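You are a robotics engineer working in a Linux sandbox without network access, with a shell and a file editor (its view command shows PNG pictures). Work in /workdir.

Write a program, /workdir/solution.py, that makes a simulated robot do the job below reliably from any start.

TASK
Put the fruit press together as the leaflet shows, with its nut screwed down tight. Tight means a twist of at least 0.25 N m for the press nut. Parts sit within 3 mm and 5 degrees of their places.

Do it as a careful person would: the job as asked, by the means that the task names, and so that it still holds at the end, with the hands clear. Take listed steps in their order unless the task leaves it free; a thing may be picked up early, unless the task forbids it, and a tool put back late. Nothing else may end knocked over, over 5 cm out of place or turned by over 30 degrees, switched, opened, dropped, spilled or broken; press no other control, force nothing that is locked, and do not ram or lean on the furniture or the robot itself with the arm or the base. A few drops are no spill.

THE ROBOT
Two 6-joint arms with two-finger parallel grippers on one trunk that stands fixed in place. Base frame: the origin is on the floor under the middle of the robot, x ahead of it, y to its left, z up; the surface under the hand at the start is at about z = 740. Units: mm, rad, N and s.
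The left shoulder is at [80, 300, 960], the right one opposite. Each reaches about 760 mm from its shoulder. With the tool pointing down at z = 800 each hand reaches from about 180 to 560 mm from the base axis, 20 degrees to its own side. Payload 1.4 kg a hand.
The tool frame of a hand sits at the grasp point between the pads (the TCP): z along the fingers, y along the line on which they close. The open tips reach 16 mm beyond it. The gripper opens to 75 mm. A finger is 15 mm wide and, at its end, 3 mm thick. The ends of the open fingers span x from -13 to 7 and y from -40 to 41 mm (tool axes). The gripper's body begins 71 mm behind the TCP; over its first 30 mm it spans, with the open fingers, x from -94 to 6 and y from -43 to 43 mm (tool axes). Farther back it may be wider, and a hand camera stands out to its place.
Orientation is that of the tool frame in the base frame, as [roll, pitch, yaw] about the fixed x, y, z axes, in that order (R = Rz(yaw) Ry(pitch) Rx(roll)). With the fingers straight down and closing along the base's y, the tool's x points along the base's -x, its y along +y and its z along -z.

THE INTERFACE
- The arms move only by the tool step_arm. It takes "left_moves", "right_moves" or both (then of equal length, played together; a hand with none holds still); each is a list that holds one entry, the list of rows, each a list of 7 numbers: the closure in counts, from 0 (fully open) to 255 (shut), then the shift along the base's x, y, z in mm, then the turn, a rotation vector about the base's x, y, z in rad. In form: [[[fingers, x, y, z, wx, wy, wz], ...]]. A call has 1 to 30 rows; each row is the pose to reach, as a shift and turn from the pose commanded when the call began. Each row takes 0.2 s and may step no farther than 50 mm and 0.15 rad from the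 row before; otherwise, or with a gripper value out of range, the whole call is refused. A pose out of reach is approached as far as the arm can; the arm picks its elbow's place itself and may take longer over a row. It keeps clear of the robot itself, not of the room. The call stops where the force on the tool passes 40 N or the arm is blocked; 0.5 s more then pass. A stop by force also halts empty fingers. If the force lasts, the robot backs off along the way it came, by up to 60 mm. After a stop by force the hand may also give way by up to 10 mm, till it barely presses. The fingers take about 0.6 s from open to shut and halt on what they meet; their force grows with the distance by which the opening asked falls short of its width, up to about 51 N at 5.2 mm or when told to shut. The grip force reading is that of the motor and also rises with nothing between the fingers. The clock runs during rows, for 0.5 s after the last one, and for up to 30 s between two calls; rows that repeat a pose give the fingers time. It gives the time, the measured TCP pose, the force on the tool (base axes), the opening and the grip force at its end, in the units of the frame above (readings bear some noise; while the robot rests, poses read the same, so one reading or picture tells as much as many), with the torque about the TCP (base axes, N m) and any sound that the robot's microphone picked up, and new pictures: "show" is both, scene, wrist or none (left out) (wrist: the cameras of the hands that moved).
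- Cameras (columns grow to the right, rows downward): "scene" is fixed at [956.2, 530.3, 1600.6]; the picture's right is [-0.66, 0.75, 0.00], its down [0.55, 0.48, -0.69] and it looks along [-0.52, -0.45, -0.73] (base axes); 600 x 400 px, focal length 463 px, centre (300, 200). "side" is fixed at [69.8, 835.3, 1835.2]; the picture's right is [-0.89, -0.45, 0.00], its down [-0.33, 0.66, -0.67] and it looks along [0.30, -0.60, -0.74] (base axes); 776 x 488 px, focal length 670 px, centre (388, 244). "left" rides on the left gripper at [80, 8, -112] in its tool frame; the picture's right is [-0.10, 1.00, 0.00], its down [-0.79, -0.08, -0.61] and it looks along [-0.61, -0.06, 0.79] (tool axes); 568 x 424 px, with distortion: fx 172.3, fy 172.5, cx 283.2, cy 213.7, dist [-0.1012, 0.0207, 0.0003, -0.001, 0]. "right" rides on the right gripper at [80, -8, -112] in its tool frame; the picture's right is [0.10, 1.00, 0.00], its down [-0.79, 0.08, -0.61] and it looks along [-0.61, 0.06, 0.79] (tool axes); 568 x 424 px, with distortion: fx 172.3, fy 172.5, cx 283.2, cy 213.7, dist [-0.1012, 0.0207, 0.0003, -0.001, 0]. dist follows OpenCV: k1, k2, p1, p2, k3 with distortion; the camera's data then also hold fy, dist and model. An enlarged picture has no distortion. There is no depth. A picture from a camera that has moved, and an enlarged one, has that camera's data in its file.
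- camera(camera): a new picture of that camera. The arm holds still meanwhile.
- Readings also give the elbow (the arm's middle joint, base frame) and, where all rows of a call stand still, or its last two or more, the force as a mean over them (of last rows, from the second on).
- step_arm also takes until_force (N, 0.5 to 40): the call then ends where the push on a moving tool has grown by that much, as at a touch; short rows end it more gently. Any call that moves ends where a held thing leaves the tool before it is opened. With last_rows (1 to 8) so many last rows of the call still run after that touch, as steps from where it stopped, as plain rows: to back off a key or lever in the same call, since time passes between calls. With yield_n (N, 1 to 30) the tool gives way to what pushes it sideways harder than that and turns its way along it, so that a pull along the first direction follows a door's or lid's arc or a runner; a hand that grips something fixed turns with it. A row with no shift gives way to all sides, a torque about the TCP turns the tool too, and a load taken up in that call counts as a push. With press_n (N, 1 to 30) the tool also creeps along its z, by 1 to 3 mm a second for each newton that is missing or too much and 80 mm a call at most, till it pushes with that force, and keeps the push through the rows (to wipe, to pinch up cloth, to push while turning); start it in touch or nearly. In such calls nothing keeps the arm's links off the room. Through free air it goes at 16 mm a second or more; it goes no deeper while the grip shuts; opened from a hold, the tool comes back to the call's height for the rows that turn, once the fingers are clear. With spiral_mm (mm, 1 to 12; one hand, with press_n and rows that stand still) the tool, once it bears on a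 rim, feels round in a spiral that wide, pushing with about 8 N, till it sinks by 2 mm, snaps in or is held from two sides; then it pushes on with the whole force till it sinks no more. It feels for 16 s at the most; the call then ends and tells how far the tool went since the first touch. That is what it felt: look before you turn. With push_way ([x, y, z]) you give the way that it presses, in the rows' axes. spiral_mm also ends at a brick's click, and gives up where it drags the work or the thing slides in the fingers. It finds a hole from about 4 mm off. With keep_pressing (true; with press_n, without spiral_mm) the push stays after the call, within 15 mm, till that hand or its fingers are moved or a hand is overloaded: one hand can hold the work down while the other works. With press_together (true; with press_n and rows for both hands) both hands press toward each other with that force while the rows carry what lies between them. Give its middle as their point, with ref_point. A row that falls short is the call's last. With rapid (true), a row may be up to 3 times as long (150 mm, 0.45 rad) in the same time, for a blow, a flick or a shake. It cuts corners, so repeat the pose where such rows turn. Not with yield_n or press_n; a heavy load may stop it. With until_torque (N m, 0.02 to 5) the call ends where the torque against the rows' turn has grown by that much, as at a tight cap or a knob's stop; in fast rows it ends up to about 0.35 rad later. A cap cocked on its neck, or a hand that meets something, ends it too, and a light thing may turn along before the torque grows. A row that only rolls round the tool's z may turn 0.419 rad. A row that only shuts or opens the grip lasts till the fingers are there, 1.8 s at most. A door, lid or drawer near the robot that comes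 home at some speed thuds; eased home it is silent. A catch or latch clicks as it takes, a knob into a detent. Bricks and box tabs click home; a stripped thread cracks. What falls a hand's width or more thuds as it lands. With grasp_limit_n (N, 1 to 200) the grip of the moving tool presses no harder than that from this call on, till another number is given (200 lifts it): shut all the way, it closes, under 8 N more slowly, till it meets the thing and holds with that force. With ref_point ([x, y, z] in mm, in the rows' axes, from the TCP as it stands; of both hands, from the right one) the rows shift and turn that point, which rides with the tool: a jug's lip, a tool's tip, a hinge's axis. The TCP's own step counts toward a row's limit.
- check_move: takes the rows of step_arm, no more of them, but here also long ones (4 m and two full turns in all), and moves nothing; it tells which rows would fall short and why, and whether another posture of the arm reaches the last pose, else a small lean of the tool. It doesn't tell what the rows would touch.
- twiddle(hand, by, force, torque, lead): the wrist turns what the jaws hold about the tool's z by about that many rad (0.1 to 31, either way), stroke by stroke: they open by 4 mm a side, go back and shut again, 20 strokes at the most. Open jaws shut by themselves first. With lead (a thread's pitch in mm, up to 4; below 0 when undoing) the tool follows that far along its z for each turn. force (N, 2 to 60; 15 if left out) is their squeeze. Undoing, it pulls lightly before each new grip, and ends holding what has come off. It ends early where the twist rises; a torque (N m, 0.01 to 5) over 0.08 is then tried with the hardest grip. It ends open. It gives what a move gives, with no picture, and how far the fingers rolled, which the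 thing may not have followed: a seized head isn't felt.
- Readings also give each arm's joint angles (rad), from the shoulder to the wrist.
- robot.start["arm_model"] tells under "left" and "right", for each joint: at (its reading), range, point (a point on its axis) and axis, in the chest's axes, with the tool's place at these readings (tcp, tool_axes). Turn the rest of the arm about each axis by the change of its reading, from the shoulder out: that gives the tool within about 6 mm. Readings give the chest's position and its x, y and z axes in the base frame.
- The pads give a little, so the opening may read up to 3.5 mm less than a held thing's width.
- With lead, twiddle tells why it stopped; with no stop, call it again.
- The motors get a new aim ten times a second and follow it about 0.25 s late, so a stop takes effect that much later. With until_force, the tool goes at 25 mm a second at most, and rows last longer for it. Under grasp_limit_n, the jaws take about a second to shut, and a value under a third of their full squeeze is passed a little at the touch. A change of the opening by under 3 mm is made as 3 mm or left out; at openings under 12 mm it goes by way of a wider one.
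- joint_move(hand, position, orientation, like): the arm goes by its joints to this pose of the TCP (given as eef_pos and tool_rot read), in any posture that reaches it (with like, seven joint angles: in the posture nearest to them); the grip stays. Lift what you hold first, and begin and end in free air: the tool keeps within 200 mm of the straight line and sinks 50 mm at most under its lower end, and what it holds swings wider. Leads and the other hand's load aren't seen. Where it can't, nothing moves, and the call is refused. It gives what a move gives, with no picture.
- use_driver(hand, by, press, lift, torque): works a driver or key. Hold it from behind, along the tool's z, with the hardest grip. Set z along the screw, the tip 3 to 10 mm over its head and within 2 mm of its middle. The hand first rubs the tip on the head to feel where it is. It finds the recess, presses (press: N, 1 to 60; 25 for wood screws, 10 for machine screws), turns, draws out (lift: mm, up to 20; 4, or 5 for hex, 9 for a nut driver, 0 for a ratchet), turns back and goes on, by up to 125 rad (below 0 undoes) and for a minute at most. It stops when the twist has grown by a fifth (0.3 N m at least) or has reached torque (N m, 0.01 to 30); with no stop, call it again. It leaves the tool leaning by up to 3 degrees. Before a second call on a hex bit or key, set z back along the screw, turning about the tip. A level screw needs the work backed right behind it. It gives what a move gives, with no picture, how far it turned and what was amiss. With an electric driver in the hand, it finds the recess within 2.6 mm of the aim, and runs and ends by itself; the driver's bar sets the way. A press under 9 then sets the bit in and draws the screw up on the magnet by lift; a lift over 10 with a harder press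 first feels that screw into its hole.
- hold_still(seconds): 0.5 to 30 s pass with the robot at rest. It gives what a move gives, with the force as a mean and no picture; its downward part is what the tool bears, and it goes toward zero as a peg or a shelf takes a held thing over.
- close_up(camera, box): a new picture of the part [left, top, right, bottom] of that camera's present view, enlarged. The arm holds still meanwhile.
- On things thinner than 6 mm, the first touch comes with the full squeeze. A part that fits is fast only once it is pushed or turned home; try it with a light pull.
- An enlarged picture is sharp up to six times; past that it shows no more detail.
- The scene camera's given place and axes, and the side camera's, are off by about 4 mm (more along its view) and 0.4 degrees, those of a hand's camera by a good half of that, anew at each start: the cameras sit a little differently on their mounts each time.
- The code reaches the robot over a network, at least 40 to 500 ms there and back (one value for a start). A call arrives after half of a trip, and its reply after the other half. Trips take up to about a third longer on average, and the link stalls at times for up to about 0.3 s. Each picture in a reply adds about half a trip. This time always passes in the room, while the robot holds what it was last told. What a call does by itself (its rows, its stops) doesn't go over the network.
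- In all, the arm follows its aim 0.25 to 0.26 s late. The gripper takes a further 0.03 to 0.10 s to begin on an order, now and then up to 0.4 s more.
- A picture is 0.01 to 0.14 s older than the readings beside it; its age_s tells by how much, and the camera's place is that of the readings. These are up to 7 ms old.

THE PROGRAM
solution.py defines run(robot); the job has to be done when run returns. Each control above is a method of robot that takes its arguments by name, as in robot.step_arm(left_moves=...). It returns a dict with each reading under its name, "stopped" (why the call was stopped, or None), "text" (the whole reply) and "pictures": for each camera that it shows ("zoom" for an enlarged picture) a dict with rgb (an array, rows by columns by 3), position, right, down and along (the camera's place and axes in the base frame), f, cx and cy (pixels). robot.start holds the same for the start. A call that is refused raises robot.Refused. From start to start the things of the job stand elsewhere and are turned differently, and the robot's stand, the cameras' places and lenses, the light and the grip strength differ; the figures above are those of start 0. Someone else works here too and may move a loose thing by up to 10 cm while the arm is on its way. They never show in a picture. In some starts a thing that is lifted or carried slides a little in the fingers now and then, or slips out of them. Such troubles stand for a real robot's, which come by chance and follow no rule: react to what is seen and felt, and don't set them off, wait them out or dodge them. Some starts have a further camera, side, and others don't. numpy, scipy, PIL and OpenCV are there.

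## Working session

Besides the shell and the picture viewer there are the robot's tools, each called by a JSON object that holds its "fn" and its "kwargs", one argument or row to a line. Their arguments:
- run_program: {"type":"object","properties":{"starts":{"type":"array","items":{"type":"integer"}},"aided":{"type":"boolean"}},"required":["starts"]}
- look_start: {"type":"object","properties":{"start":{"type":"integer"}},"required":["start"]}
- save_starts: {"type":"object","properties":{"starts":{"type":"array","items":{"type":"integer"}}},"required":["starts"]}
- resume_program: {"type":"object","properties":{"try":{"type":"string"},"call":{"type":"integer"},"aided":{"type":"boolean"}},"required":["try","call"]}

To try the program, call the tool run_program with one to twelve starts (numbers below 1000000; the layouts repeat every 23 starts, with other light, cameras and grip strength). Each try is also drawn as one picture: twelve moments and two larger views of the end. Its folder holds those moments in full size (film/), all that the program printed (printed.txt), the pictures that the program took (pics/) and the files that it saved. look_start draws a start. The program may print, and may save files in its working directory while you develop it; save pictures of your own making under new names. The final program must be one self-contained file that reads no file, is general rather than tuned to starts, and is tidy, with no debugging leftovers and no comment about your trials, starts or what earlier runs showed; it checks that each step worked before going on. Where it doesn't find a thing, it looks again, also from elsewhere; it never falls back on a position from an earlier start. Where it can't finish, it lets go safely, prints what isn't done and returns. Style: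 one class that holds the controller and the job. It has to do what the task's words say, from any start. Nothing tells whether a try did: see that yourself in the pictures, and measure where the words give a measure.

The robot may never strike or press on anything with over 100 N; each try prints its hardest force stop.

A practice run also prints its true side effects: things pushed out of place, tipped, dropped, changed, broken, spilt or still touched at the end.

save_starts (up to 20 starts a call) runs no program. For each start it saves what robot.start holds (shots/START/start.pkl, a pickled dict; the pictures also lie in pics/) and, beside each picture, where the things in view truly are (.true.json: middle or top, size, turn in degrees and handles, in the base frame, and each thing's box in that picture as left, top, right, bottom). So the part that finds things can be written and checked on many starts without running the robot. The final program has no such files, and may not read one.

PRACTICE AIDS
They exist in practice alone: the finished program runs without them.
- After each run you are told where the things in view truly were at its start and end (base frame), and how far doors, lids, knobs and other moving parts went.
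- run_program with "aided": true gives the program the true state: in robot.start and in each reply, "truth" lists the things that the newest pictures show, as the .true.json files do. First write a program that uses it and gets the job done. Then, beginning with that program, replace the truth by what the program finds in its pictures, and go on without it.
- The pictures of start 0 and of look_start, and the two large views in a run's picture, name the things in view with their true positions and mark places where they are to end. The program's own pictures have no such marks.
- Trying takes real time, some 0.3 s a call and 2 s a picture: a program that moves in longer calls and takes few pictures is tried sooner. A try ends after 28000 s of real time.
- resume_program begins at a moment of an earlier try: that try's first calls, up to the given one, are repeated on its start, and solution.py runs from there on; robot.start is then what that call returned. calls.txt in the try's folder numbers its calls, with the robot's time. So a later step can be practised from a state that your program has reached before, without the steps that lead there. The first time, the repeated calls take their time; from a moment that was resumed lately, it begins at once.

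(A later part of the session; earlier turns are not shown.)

View /workdir/pics/m025.png

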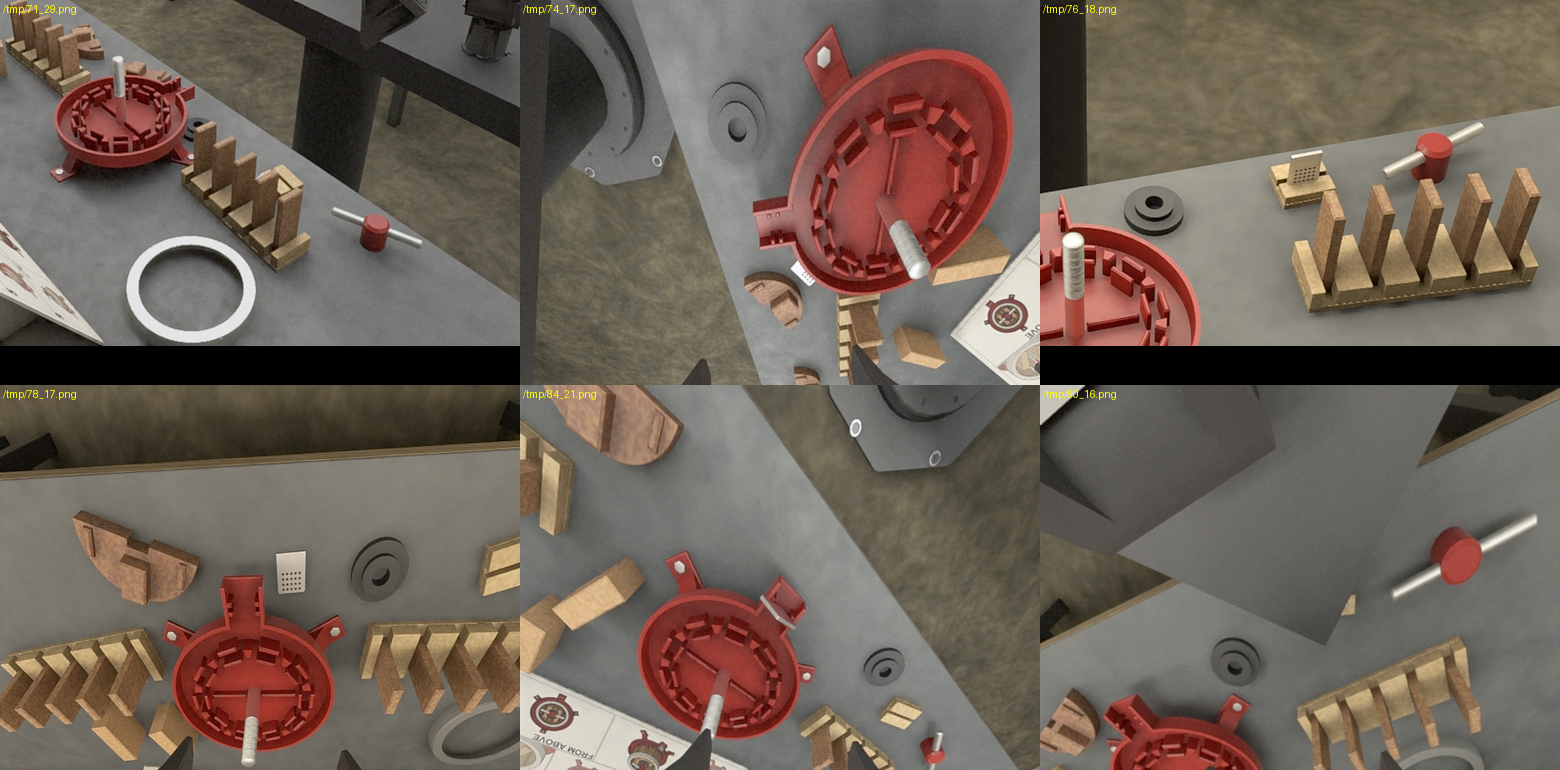

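```bash
cd /workdir; awk '$1>1275 && $1<1566' runs/030_start70/log.txt | grep -v "make_out nut.*False\|fit BASE\|travel\|park\|hunt" | cut -c1-7,14-190 | sed 's/  */ /g' | head -48; grep -h "fit NUT\|fit COLLAR" runs/030_start82/log.txt | cut -c1-7,14-190 | sed 's/  */ /g'| tail -3; ls runs/030_start70/fits | grep NUT | tr '\n' ' '
```

```text
1278.1 . call 684 r 15 miss [-0.16 2.34 -0.24] F [-0.7 -1.5 -2.5] open 74.6
1278.1 make_out nut (v161 v162 v163) True [377.0 239.7 757.5 y99.4 t89.6] truth []
1278.1 fit NUT (v161 v162 v163) sup 0.58 n 396 [-0.1 -0.1 0.1 | 0.3 -0.1 -0.2] [376.9 239.6 757.5 y99.2 t89.5] 
1278.1 choose (nut[377.0 239.7 757.5 y99.4 t89.6]) ([0.0 0.0 160.4 y0.0 t0.0])
1278.1 -> {nut left merit 3.36 w12/26 lean 10 pad [37. 0. 30.] [377.0 239.7 757.5 y99.4 t89.6] -> [-110.4 234.0 162.0 y38.2 t67.0] HANDOVER}
1278.1 take {nut left merit 3.36 w12/26 lean 10 pad [37. 0. 30.] [377.0 239.7 757.5 y99.4 t89.6] -> [-110.4 234.0 162.0 y38.2 t67.0] HANDOVER}
1314.7 . call 687 r 25 miss [ 0.98 -1.64 3.96] F [ 1.1 -0.6 1.9] open 74.6
1319.4 . call 688 l 20 miss [-3.14 0.73 -2.93] F [-1.8 0.3 0.5] open 26.1
1319.4 fit NUT (v164) sup 0.41 n 128 [-0.7 -1.2 0.6 | 0.8 -2.0 5.1] [376.3 238.6 758.1 y104.6 t87.5] 
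1319.4 TROUBLE the nut is not where it was
1319.4 free_hands
1322.3 . call 691 l 3 miss [-0.6 -0.77 1.16] F [ 1.2 0.2 -1.1] open 36.0
1322.3 audit
1325.3 . call 692 l 11 miss [-0.14 -1.72 -1.37] F [ 0.1 0. -1.4] open 74.9
1329.5 . call 694 l 15 miss [0.3 0.36 2.99] F [ 0.6 -0.2 0.2] open 74.9
1342.2 . call 697 l 9 miss [-0.26 0.84 -3.78] F [-2.5 0.2 -2.1] open 74.9
1361.7 . call 700 l 8 miss [-1.14 -0.72 3.27] F [-0.6 0.2 -0.4] open 74.9
1366.5 . call 702 l 17 miss [ 1.46 2.26 -1.53] F [-1.4 -0.6 -1.5] open 74.9
1384.2 . call 705 l 12 miss [-0.14 0.23 -4.22] F [-0.5 0. -1. ] open 74.9
1414.5 . call 708 l 17 miss [-0.83 0.92 1.27] F [1.5 1.3 0.2] open 74.9
1418.4 . call 709 r 16 miss [ 0.96 -1.06 -4.31] F [-2.4 -0.4 -2.7] open 74.6
1422.8 . call 711 r 15 miss [-1.18 1.15 -1.87] F [-0.6 -2. -2.7] open 74.6
1456.5 . call 714 r 10 miss [-2.02 -2.68 3.41] F [0.7 1.6 2.4] open 74.6
1456.5 TROUBLE the nut is lost
1456.5 free_hands
1489.8 . call 718 r 3 miss [ 1.86 1.3 -2.74] F [-0.2 -0.5 -3.3] open 74.6
1489.8 audit
1494.5 . call 719 r 20 miss [-2.06 -1.26 -1.61] F [-0.1 0.5 0.7] open 74.6
1499.1 . call 720 l 19 miss [-1.47 0.31 -1.3 ] F [-2.8 1.3 -1.7] open 74.9
1503.4 . call 722 l 15 miss [ 1.29 -0.12 3.58] F [1.3 0.1 0.1] open 74.9
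1503.4 make_out nut (v180 v181 v182) True [377.1 236.5 759.2 y-71.7 t88.7] truth []
1503.4 fit NUT (v180 v181 v182) sup 0.53 n 353 [0.1 -0.0 -0.6 | 0.1 -0.4 -0.1] [377.2 236.5 758.6 y-71.6 t88.4] 
1503.4 choose (nut[377.1 236.5 759.2 y-71.7 t88.7]) ([0.0 0.0 160.4 y0.0 t0.0])
1503.4 -> {nut left merit 3.34 w12/26 lean -20 pad [37. -0. 30.] [377.1 236.5 759.2 y108.3 t88.7] -> [-94.4 -139.5 164.5 y98.8 t74.4] HANDOVER}
1503.4 take {nut left merit 3.34 w12/26 lean -20 pad [37. -0. 30.] [377.1 236.5 759.2 y108.3 t88.7] -> [-94.4 -139.5 164.5 y98.8 t74.4] HANDOVER}
1523.5 . call 726 l 20 miss [-2.47 0.02 -2.54] F [-1.1 -2.2 1.1] open 26.4
1523.5 fit NUT (v183) sup 0.54 n 101 [-0.5 1.0 -0.8 | 0.7 -0.7 0.6] [376.6 237.5 758.4 y109.2 t87.9] 
1524.8 . call 728 l 1 miss [ 0.9 -0.16 0.78] F [-0.4 1.6 0.9] open 26.4
1526.1 . call 729 l 3 miss [-1.54 0.31 -1.18] F [ 0.9 -0.1 0.7] open 26.4
1527.0 . call 730 l 1 miss [-0.6 -0.2 -0.03] F [ 0.1 -0.4 1.2] open 26.4
1528.3 TROUBLE the fingers missed the nut
1528.3 free_hands
1531.3 . call 733 l 4 miss [ 0.27 -0.3 0.48] F [-1.4 0.4 -0.8] open 9.9
1531.3 audit
1534.7 . call 734 l 13 miss [-1.22 -0.99 0.59] F [-0.6 2. -2.2] open 74.6
1539.0 . call 736 l 15 miss [0.69 1.22 1.93] F [ 1.8 -0.6 1.6] open 74.6
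1539.0 make_out nut (v184 v185 v186) True [377.2 237.2 758.0 y107.2 t87.7] truth []
1539.0 fit NUT (v184 v185 v186) sup 0.52 n 342 [0.0 -0.0 -0.1 | 0.0 -0.1 0.0] [377.2 237.2 757.9 y107.3 t87.6] 
1302.8 fit COLLAR (v178) sup 0.76 n 138 [0.8 -1.5 0.6 | -0.1 0.1 -0.0] [370.3 -1.5 740.6 y-0.0 t0.2] TRUE-EST [ 2.66 2.44 -0.64] yaw -83.0 tilt 0
1381.9 fit COLLAR (v189 v190 v191) sup 0.53 n 337 [-0.1 0.2 0.5 | 0.3 0.0 0.0] [391.6 230.6 759.5 y0.0 t179.0] TRUE-EST [1.4 1.31 0.48] yaw -144.0 tilt 165
1395.7 fit COLLAR (v192) sup 0.17 n 116 [-1.4 0.9 -0.2 | 0.5 1.1 -0.0] [390.2 231.3 758.8 y180.0 t178.4] TRUE-EST [2.91 0.52 1.21] yaw -144.0 tilt 165
150_NUT.jpg 161_NUT.jpg 162_NUT.jpg 163_NUT.jpg 164_NUT.jpg 180_NUT.jpg 181_NUT.jpg 182_NUT.jpg 183_NUT.jpg 184_NUT.jpg 185_NUT.jpg 186_NUT.jpg 187_NUT.jpg 188_NUT.jpg 189_NUT.jpg 190_NUT.jpg 191_NUT.jpg 192_NUT.jpg 193_NUT.jpg 194_NUT.jpg 195_NUT.jpg 196_NUT.jpg 197_NUT.jpg 198_NUT.jpg 199_NUT.jpg 200_NUT.jpg 201_NUT.jpg 202_NUT.jpg 203_NUT.jpg 
```

```bash
cd /workdir; ls; wc -l src/*
```

```text
bench
dev
pics
runs
shots
solution.py
src
src_ctx6
src_ctx7
src_ctx8
src_ctx9
start0
   215 src/a_geo.py
   166 src/b_solid.py
   294 src/c_parts.py
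   263 src/d_vision.py
   439 src/e_job.py
   563 src/f_job.py
  1940 total
```

```bash
cd /workdir; cat src/a_geo.py src/b_solid.py
```

```text
"""Assembles the fruit press as its leaflet shows and screws its nut down tight.

Every part is found by fitting its model to the edges in the pictures. The bolted base is the landmark against which
the arms and cameras are calibrated. Lengths are in mm, angles in rad, poses are 4 x 4 matrices in the base frame.
"""
from contextlib import suppress
from dataclasses import make_dataclass
from functools import cache
from itertools import product
from types import SimpleNamespace

import cv2
import numpy as np
from scipy.optimize import linear_sum_assignment
from scipy.spatial.transform import Rotation

BENCH_Z = 740.0
UP = np.array([0.0, 0.0, 1.0])


# ---------------------------------------------------------------------------------------------------- geometry

def unit(v):
    v = np.asarray(v, float)
    return v / np.maximum(np.linalg.norm(v, axis=-1, keepdims=True), 1e-12)


def rot(v):
    angle = np.linalg.norm(v)
    x, y, z = np.divide(v, max(angle, 1e-12))
    K = np.array([[0, -z, y], [z, 0, -x], [-y, x, 0]])
    return np.eye(3) + np.sin(angle) * K + (1 - np.cos(angle)) * K @ K


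def rotvec(R):
    return Rotation.from_matrix(R).as_rotvec()


def about(axis, angle):
    """Turns about the x, y or z axis (0, 1, 2); the angle may be an array."""
    R = np.zeros(np.shape(angle) + (3, 3))
    i, j = (axis + 1) % 3, (axis + 2) % 3
    R[..., axis, axis] = 1
    R[..., i, i] = R[..., j, j] = np.cos(angle)
    R[..., j, i] = np.sin(angle)
    R[..., i, j] = -R[..., j, i]
    return R


def pose(p=(0, 0, 0), R=np.eye(3)):
    T = np.zeros(np.broadcast_shapes(np.shape(p)[:-1], np.shape(R)[:-2]) + (4, 4))
    T[..., :3, :3], T[..., :3, 3], T[..., 3, 3] = R, p, 1
    return T


def standing(x=0.0, y=0.0, z=0.0, yaw=0.0):
    return pose([x, y, z], about(2, yaw))


def turned(count):
    """That many even turns about the vertical."""
    return pose(R=about(2, 2 * np.pi * np.arange(count) / count))


def inv(T):
    return pose(-T[:3, :3].T @ T[:3, 3], T[:3, :3].T)


def apply(T, points):
    return np.asarray(points, float) @ T[:3, :3].T + T[:3, 3]


def shifted(T, shift):
    return pose(shift) @ T


def twist(T, x):
    """T shifted by x[:3] and turned by x[3:] about its own origin, in base axes."""
    return pose(T[:3, 3] + x[:3], rot(x[3:]) @ T[:3, :3])


def offset(T, origin):
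    """The twist that takes origin to T."""
    return np.r_[T[:3, 3] - origin[:3, 3], rotvec(T[:3, :3] @ origin[:3, :3].T)]


def between(start, end, mm, rad):
    """Poses on the straight way from start (left out) to end, in steps of at most that size."""
    way = offset(end, start)
    count = int(max(np.linalg.norm(way[:3]) / mm, np.linalg.norm(way[3:]) / rad)) + 1
    return [twist(start, way * (k + 1) / count) for k in range(count)]


def yaw_of(T):
    return np.arctan2(T[1, 0], T[0, 0])


def tilt_of(T):
    return np.arccos(np.clip(T[2, 2], -1, 1))


def doubt(shift, rise, tilt, turn):
    """Covariance of a pose from its spreads in the plane, in height, in tilt and about the vertical."""
    return np.diag(np.square([shift, shift, rise, tilt, tilt, turn]))


# -------------------------------------------------------------------------------------------------------- arms

SIDE, OTHER = {'left': 1.0, 'right': -1.0}, {'left': 'right', 'right': 'left'}
SHOULDER = {hand: np.array([60, 300 * side, 960]) for hand, side in SIDE.items()}
UPPER_ARM, FOREARM, WRIST = 264.0, 252.23, 74.0
TCP_FROM_WRIST = np.array([44.0, 0.0, 166.3])
DOWNWARD = np.diag([-1.0, 1.0, -1.0])
JOINT_LOW = np.array([-2.5, -1.536, 0.5, -1.536, -1.536, -2.059])
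JOINT_HIGH = np.array([2.5, 2.059, 3.054, 1.536, 1.536, 2.059])
GRAVITY = np.array([0, 0, -9.81])
STIFFNESS = np.array([80.0, 80.0, 80.0, 10.0, 10.0, 10.0])  # N m / rad
LAG = np.radians([0.43, 0.85, 0.28, 0.25, 0.37, 0.38])  # how far each joint trails its aim, by friction and play
LAG_ONSET = np.radians([0.07, 0.05, 0.25, 0.25, 0.13, 0.15])  # the travel over which half of that builds up
LEVERS = np.array([500.0, 500.0, 400.0, 250.0, 250.0, 250.0])  # mm of way that a rad of each joint counts for


# What parts the true tool from the read one: the joints' offsets, their sag under weight, their play, the links'
# lengths, the shoulder's place, the camera's seat, and a rest that holds only near the place where it was seen.
OFFSETS, SAG, PLAY, STRETCH, MOUNT, SEAT, REST = map(slice, (0, 6, 10, 13, 15, 18, 24), (6, 10, 13, 15, 18, 24, 30))
IDEAL = np.zeros(30)
ARM_TYPICAL = np.r_[np.zeros(6), np.radians([0.04, 0.03, 0.25, 0.9]), np.radians([0.2, 0.05, 0.04]), np.zeros(17)]
ARM_SPREAD = np.r_[np.radians([0.7, 0.8, 0.8, 2.5, 2.5, 3.5]), np.radians([0.04, 0.06, 0.1, 0.3]),
                   np.radians([0.05, 0.04, 0.03]), [1.5, 1.5], [6.0, 4.0, 3.0], [2.0, 2.0, 4.0], np.radians([0.25] * 3),
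                   np.radians([0.05, 0.05, 0.07, 0.1, 0.1, 0.1])]

# All that is learnt from the landmark: its own pose, the scene camera's error and each arm's errors.
PRESS, SCENE, ARM = slice(0, 3), slice(3, 9), {'left': slice(9, 39), 'right': slice(39, 69)}


def chain(hand, q, errors=IDEAL):
    """Tool pose, a point on each joint's axis, and the axes; q may hold many postures."""
    q = np.moveaxis(q, -1, 0)
    turn = about(2, q[0])
    out, across = turn[..., 0], turn[..., 1]
    upper, fore = [UPPER_ARM, FOREARM] + errors[STRETCH]

    def link(length, rise):
        return length * (np.cos(rise)[..., None] * out + np.sin(rise)[..., None] * UP)

    lean = np.pi - q[1] - q[2] - q[3]
    shoulder = SHOULDER[hand] + errors[MOUNT] + 20 * out
    elbow = shoulder + link(upper, np.pi / 2 - q[1])
    hinge = elbow + link(fore, 1.811 - q[1] - q[2])
    wrist = hinge + link(WRIST, lean - np.pi / 2)
    leaned = turn @ about(1, -lean)
    R = leaned @ about(0, q[4]) @ about(2, q[5]) @ DOWNWARD
    points = np.stack([shoulder - 20 * out, shoulder, elbow, hinge, wrist, wrist], -2)
    axes = np.stack([turn[..., 2], across, across, across, leaned[..., 0], -R[..., 2]], -2)
    return pose(wrist + R @ TCP_FROM_WRIST, R), points, axes


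def forward(hand, q, errors=IDEAL):
    return chain(hand, q, errors)[0]


def inverse(hand, T, errors=IDEAL):
    """Joint angles for tool poses; a pose out of reach gives a stretched arm."""
    R = T[..., :3, :3]
    upper, fore = [UPPER_ARM, FOREARM] + errors[STRETCH]
    wrist = T[..., :3, 3] - R @ TCP_FROM_WRIST - SHOULDER[hand] - errors[MOUNT]
    turn = np.arctan2(wrist[..., 1], wrist[..., 0])
    M = about(2, -turn) @ R @ DOWNWARD
    lean = np.arctan2(-M[..., 0, 2], M[..., 2, 2])
    x = np.hypot(wrist[..., 0], wrist[..., 1]) - 20 - WRIST * np.sin(lean)
    z = wrist[..., 2] + WRIST * np.cos(lean)
    bend = np.arccos(np.clip((x * x + z * z - upper ** 2 - fore ** 2) / (2 * upper * fore), -1, 1))
    rise = np.arctan2(z, x) + np.arctan2(fore * np.sin(bend), upper + fore * np.cos(bend))
    q1, q2 = np.pi / 2 - rise, 1.811 - np.pi / 2 + bend
    return np.stack([turn, q1, q2, np.pi - q1 - q2 - lean, np.arcsin(np.clip(-M[..., 1, 2], -1, 1)),
                     np.arctan2(M[..., 1, 0], M[..., 1, 1])], -1)


def within_range(q):
    """The posture within the joints' ranges; an arm stretched too far is drawn back along its line."""
    return (q + max(JOINT_LOW[2] - q[2], 0) * np.array([0, -0.5, 1, -0.5, 0, 0])).clip(JOINT_LOW, JOINT_HIGH)


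def bearing_of(hand, point):
    return np.arctan2(*(point - SHOULDER[hand])[1::-1])


def room(q):
    """How far a posture stays within the joints' ranges."""
    return np.minimum(q - JOINT_LOW, JOINT_HIGH - q).min(-1)


def joint_torques(hand, q, point, force):
    """Torques (N m) that a force at a point on the tool puts on the joints."""
    _, points, axes = chain(hand, q)
    return (np.cross(point - points, force) * axes).sum(1) / 1000


def weight_torques(hand, q, load):
    """Torques of the arm's own weight and of a load (kg) in its fingers."""
    T, points, axes = chain(hand, q)
    centres = [points[1:3].mean(0), points[2:4].mean(0), points[3:5].mean(0), points[4],
               apply(T, [-44, 0, -100]), T[:3, 3]]
    masses = np.array([1.47, 0.98, 0.47, 0.4, 0.75, load])
    carried = np.array([1, 2, 3, 4, 5, 5])[:, None] >= np.arange(6)
    moments = (np.cross(np.array(centres)[:, None] - points, GRAVITY) * axes).sum(-1) / 1000
    return masses @ (moments * carried)


def true_joints(hand, q, aim, load, errors):
    """The true joint angles at those readings."""
    angles = q + errors[OFFSETS] + errors[REST]
    angles[1:5] += errors[SAG] * weight_torques(hand, q, load)[1:5]
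    angles[[0, 4, 5]] -= errors[PLAY] * np.tanh((aim - q)[[0, 4, 5]] / 0.003)
    return angles


# ------------------------------------------------------------------------------------------------------ shapes

# How each material's upper face looks against the bench: log brightness, log red/green, log green/blue.
BENCH, RED, OAK, BEECH, PINE, STEEL, IRON, RUBBER = range(8)
LOOKS = np.array([[0, 0, 0], [-0.45, 1.3, 0.1], [0.1, 0.42, 0.33], [0.35, 0.38, 0.5], [0.4, 0.2, 0.5],
                  [0.6, 0, 0.05], [-0.6, 0, 0], [-0.6, 0, 0]])
CHANNELS = np.array([[0.3, 0.6, 0.1], [1, -1, 0], [0, 1, -1]])
TRUST = np.array([1.0, 4.0, 3.0])


def new_shape(corners=(), planes=(), looks=(), marks=(), mark_looks=(), rods=()):
    """Convex solids (corners, planes, looks), marks on their edges (place, tangent, the two faces' normals) and
    places on round sides (rods), whose outline depends on the eye."""
    return SimpleNamespace(corners=list(corners), planes=list(planes), looks=list(looks), rods=list(rods),
                           marks=np.reshape(marks, (-1, 4, 3)), mark_looks=np.array(mark_looks, int), packed=None)


def join(shapes):
    return new_shape(**{key: [item for shape in shapes for item in getattr(shape, key)]
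                        for key in ('corners', 'planes', 'looks', 'marks', 'mark_looks', 'rods')})


def moved(shape, T):
    R, p = T[:3, :3], T[:3, 3]
    marks = shape.marks @ R.T
    marks[:, 0] += p
    planes = [np.column_stack([f[:, :3] @ R.T, f[:, 3] + f[:, :3] @ R.T @ p]) for f in shape.planes]
    return new_shape([apply(T, c) for c in shape.corners], planes, shape.looks, marks, shape.mark_looks,
                     [(T @ rod[0],) + rod[1:] for rod in shape.rods])


def mirrored(shape):
    return moved(shape, np.diag([1.0, -1.0, 1.0, 1.0]))


def around(shape, count):
    return join([moved(shape, T) for T in turned(count)])


def grown(shape, margin):
    return new_shape(shape.corners, [faces + [0, 0, 0, margin] for faces in shape.planes], shape.looks)


def plain(shape):
    return new_shape(shape.corners, shape.planes, shape.looks)


def only_marks(shape, keep=slice(None)):
    return new_shape(marks=shape.marks[keep], mark_looks=shape.mark_looks[keep])


def level(xy, z):
    return np.column_stack([xy, np.full(len(xy), float(z))])


def rect(x0, x1, y0, y1, inset=0.0):
    return [(x0 + inset, y0 + inset), (x1 - inset, y0 + inset), (x1 - inset, y1 - inset), (x0 + inset, y1 - inset)]


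def loft(rings, look, step=3.0):
    """A convex solid through stacked counter-clockwise polygons."""
    rings = np.array(rings, float)
    n = rings.shape[1]
    after = np.roll(rings, -1, 1)
    sides = unit(np.cross(after[:-1] - rings[1:], after[1:] - rings[:-1]))
    low, high = (unit(np.cross(r - r.mean(0), np.roll(r, -1, 0) - r.mean(0)).sum(0)) for r in (rings[0], rings[-1]))
    bands = np.concatenate([np.tile(-low, (1, n, 1)), sides, np.tile(high, (1, n, 1))])
    normals = np.vstack([-low, high, sides.reshape(-1, 3)])
    normals = normals[np.sort(np.unique(normals.round(3) + 0.0, axis=0, return_index=True)[1])]
    edges = [(rings[k, i], after[k, i], bands[k, i], bands[k + 1, i]) for k in range(len(rings)) for i in range(n)]
    edges += [(rings[k, i], rings[k + 1, i], sides[k, i - 1], sides[k, i]) for k in range(len(sides)) for i in range(n)]
    marks = []
    for a, b, n1, n2 in edges:
        count = int(np.linalg.norm(b - a) / step + 0.4) if n1 @ n2 < 0.97 else 0
        marks += [[a + (b - a) * (j + 0.7) / (count + 0.4), unit(b - a), n1, n2] for j in range(count)]
    corners = rings.reshape(-1, 3)
    planes = np.column_stack([normals, (corners @ normals.T).max(0)])
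    return new_shape([corners], [planes], [look], marks, [look] * len(marks))


def box(x0, x1, y0, y1, z0, z1, look, top=None, foot=None, step=3.0):
    """A box; top and foot are (inset, height) of the bevels there."""
    rings = [(foot[0], z0), (0, z0 + foot[1])] if foot else [(0, z0)]
    rings += [(0, z1 - top[1]), (top[0], z1)] if top else [(0, z1)]
    return loft([level(rect(x0, x1, y0, y1, inset), z) for inset, z in rings], look, step)


def lathe(profile, look, span=(0, 2 * np.pi), step=3.0):
    """A convex (radius, height) outline, counter-clockwise, turned about z."""
    profile = np.array(profile, float)
    run = np.roll(profile, -1, 0) - profile
    out = unit(np.column_stack([run[:, 1], -run[:, 0]]))
    arc = span[1] - span[0]

    def swung(rz, a):
        return np.stack(np.broadcast_arrays(rz[..., 0] * np.cos(a), rz[..., 0] * np.sin(a), rz[..., 1]), -1)

    if profile[:, 0].min() > 0:
        cuts = np.linspace(*span, int(arc * np.sqrt(profile[:, 0].max()) / 1.7) + 2)
        solids = [[swung(profile, b), swung(profile, a)] for a, b in zip(cuts, cuts[1:])]
    else:
        solids = [[swung(p, np.linspace(0, 2 * np.pi, 16, endpoint=False)) for p in profile if p[0] > 0]]
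    marks, rods = [], []
    for i, p in enumerate(profile):
        count = int(p[0] * arc / step)
        a = span[0] + arc * (np.arange(count) + 0.5) / max(count, 1)
        marks += list(np.stack([swung(p, a), swung(np.array([1.0, 0]), a + np.pi / 2),
                                swung(out[i - 1], a), swung(out[i], a)], 1))
        count = int(np.linalg.norm(run[i]) / step + 0.4) if out[i, 0] > 0.3 else 0
        rods += [(np.eye(4), p + run[i] * (j + 0.7) / (count + 0.4), out[i], look) for j in range(count)]
    return join([loft(rings, look, np.inf) for rings in solids]
                + [new_shape(marks=marks, mark_looks=[look] * len(marks), rods=rods)])


def gaps(shape, points):
    """About how far points lie outside a shape; below 0 inside."""
    return np.min([(faces[:, :3] @ points.T - faces[:, 3:]).max(0) for faces in shape.planes], 0)


def packed(shape):
    """The solids of a shape as arrays: faces, middles and bounding radii."""
    if shape.packed is None:
        most = max(len(f) for f in shape.planes)
        faces = np.array([np.vstack([f] + [f[:1]] * (most - len(f))) for f in shape.planes])
        middles = np.array([(c.min(0) + c.max(0)) / 2 for c in shape.corners])
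        radii = np.array([np.linalg.norm(c - m, axis=1).max() for c, m in zip(shape.corners, middles)])
        shape.packed = faces, middles, radii
    return shape.packed


def cast(shape, eye, rays):
    """Distance, face normal and look of what unit rays from the eye first hit."""
    faces, middles, radii = packed(shape)
    reach, normal, look = np.full(len(rays), np.inf), np.zeros((len(rays), 3)), np.zeros(len(rays), int)
    to = middles - eye
    i, k = np.nonzero((to ** 2).sum(1) - np.maximum(rays @ to.T, 0) ** 2 < radii ** 2)
    if len(i):
        slope = np.einsum('nfc,nc->nf', faces[k, :, :3], rays[i])
        slope[np.abs(slope) < 1e-9] = 1e-9
        t = (faces[:, :, 3] - faces[:, :, :3] @ eye)[k] / slope
        enter = np.where(slope < 0, t, -np.inf)
        face, enter = enter.argmax(1), enter.max(1)
        hits = np.nonzero((enter > 0) & (enter < np.where(slope > 0, t, np.inf).min(1)))[0]
        hits = hits[np.argsort(-enter[hits])]
        reach[i[hits]], normal[i[hits]] = enter[hits], faces[k[hits], face[hits], :3]
        look[i[hits]] = np.array(shape.looks)[k[hits]]
    return reach, normal, look


def marks_from(shape, eye):
    """The edge marks of a shape, with those on the outlines of its round sides as seen from the eye."""
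    marks, looks = [shape.marks], list(shape.mark_looks)
    for T, (r, z), (nr, nz), look in shape.rods:
        e = (eye - T[:3, 3]) @ T[:3, :3]
        swing = np.arccos(np.clip((r * nr + (z - e[2]) * nz) / (nr * np.hypot(e[0], e[1]) + 1e-9), -1, 1))
        for way in (1, -1):
            a, b = np.arctan2(e[1], e[0]) + way * swing, way * 0.3
            mark = np.array([[r * np.cos(a), r * np.sin(a), z], [-nz * np.cos(a), -nz * np.sin(a), nr],
                             [nr * np.cos(a - b), nr * np.sin(a - b), nz], [nr * np.cos(a + b), nr * np.sin(a + b), nz]])
            mark = mark @ T[:3, :3].T
            mark[0] += T[:3, 3]
            marks.append(mark[None])
            looks.append(look)
    return np.concatenate(marks), np.array(looks, int)
```

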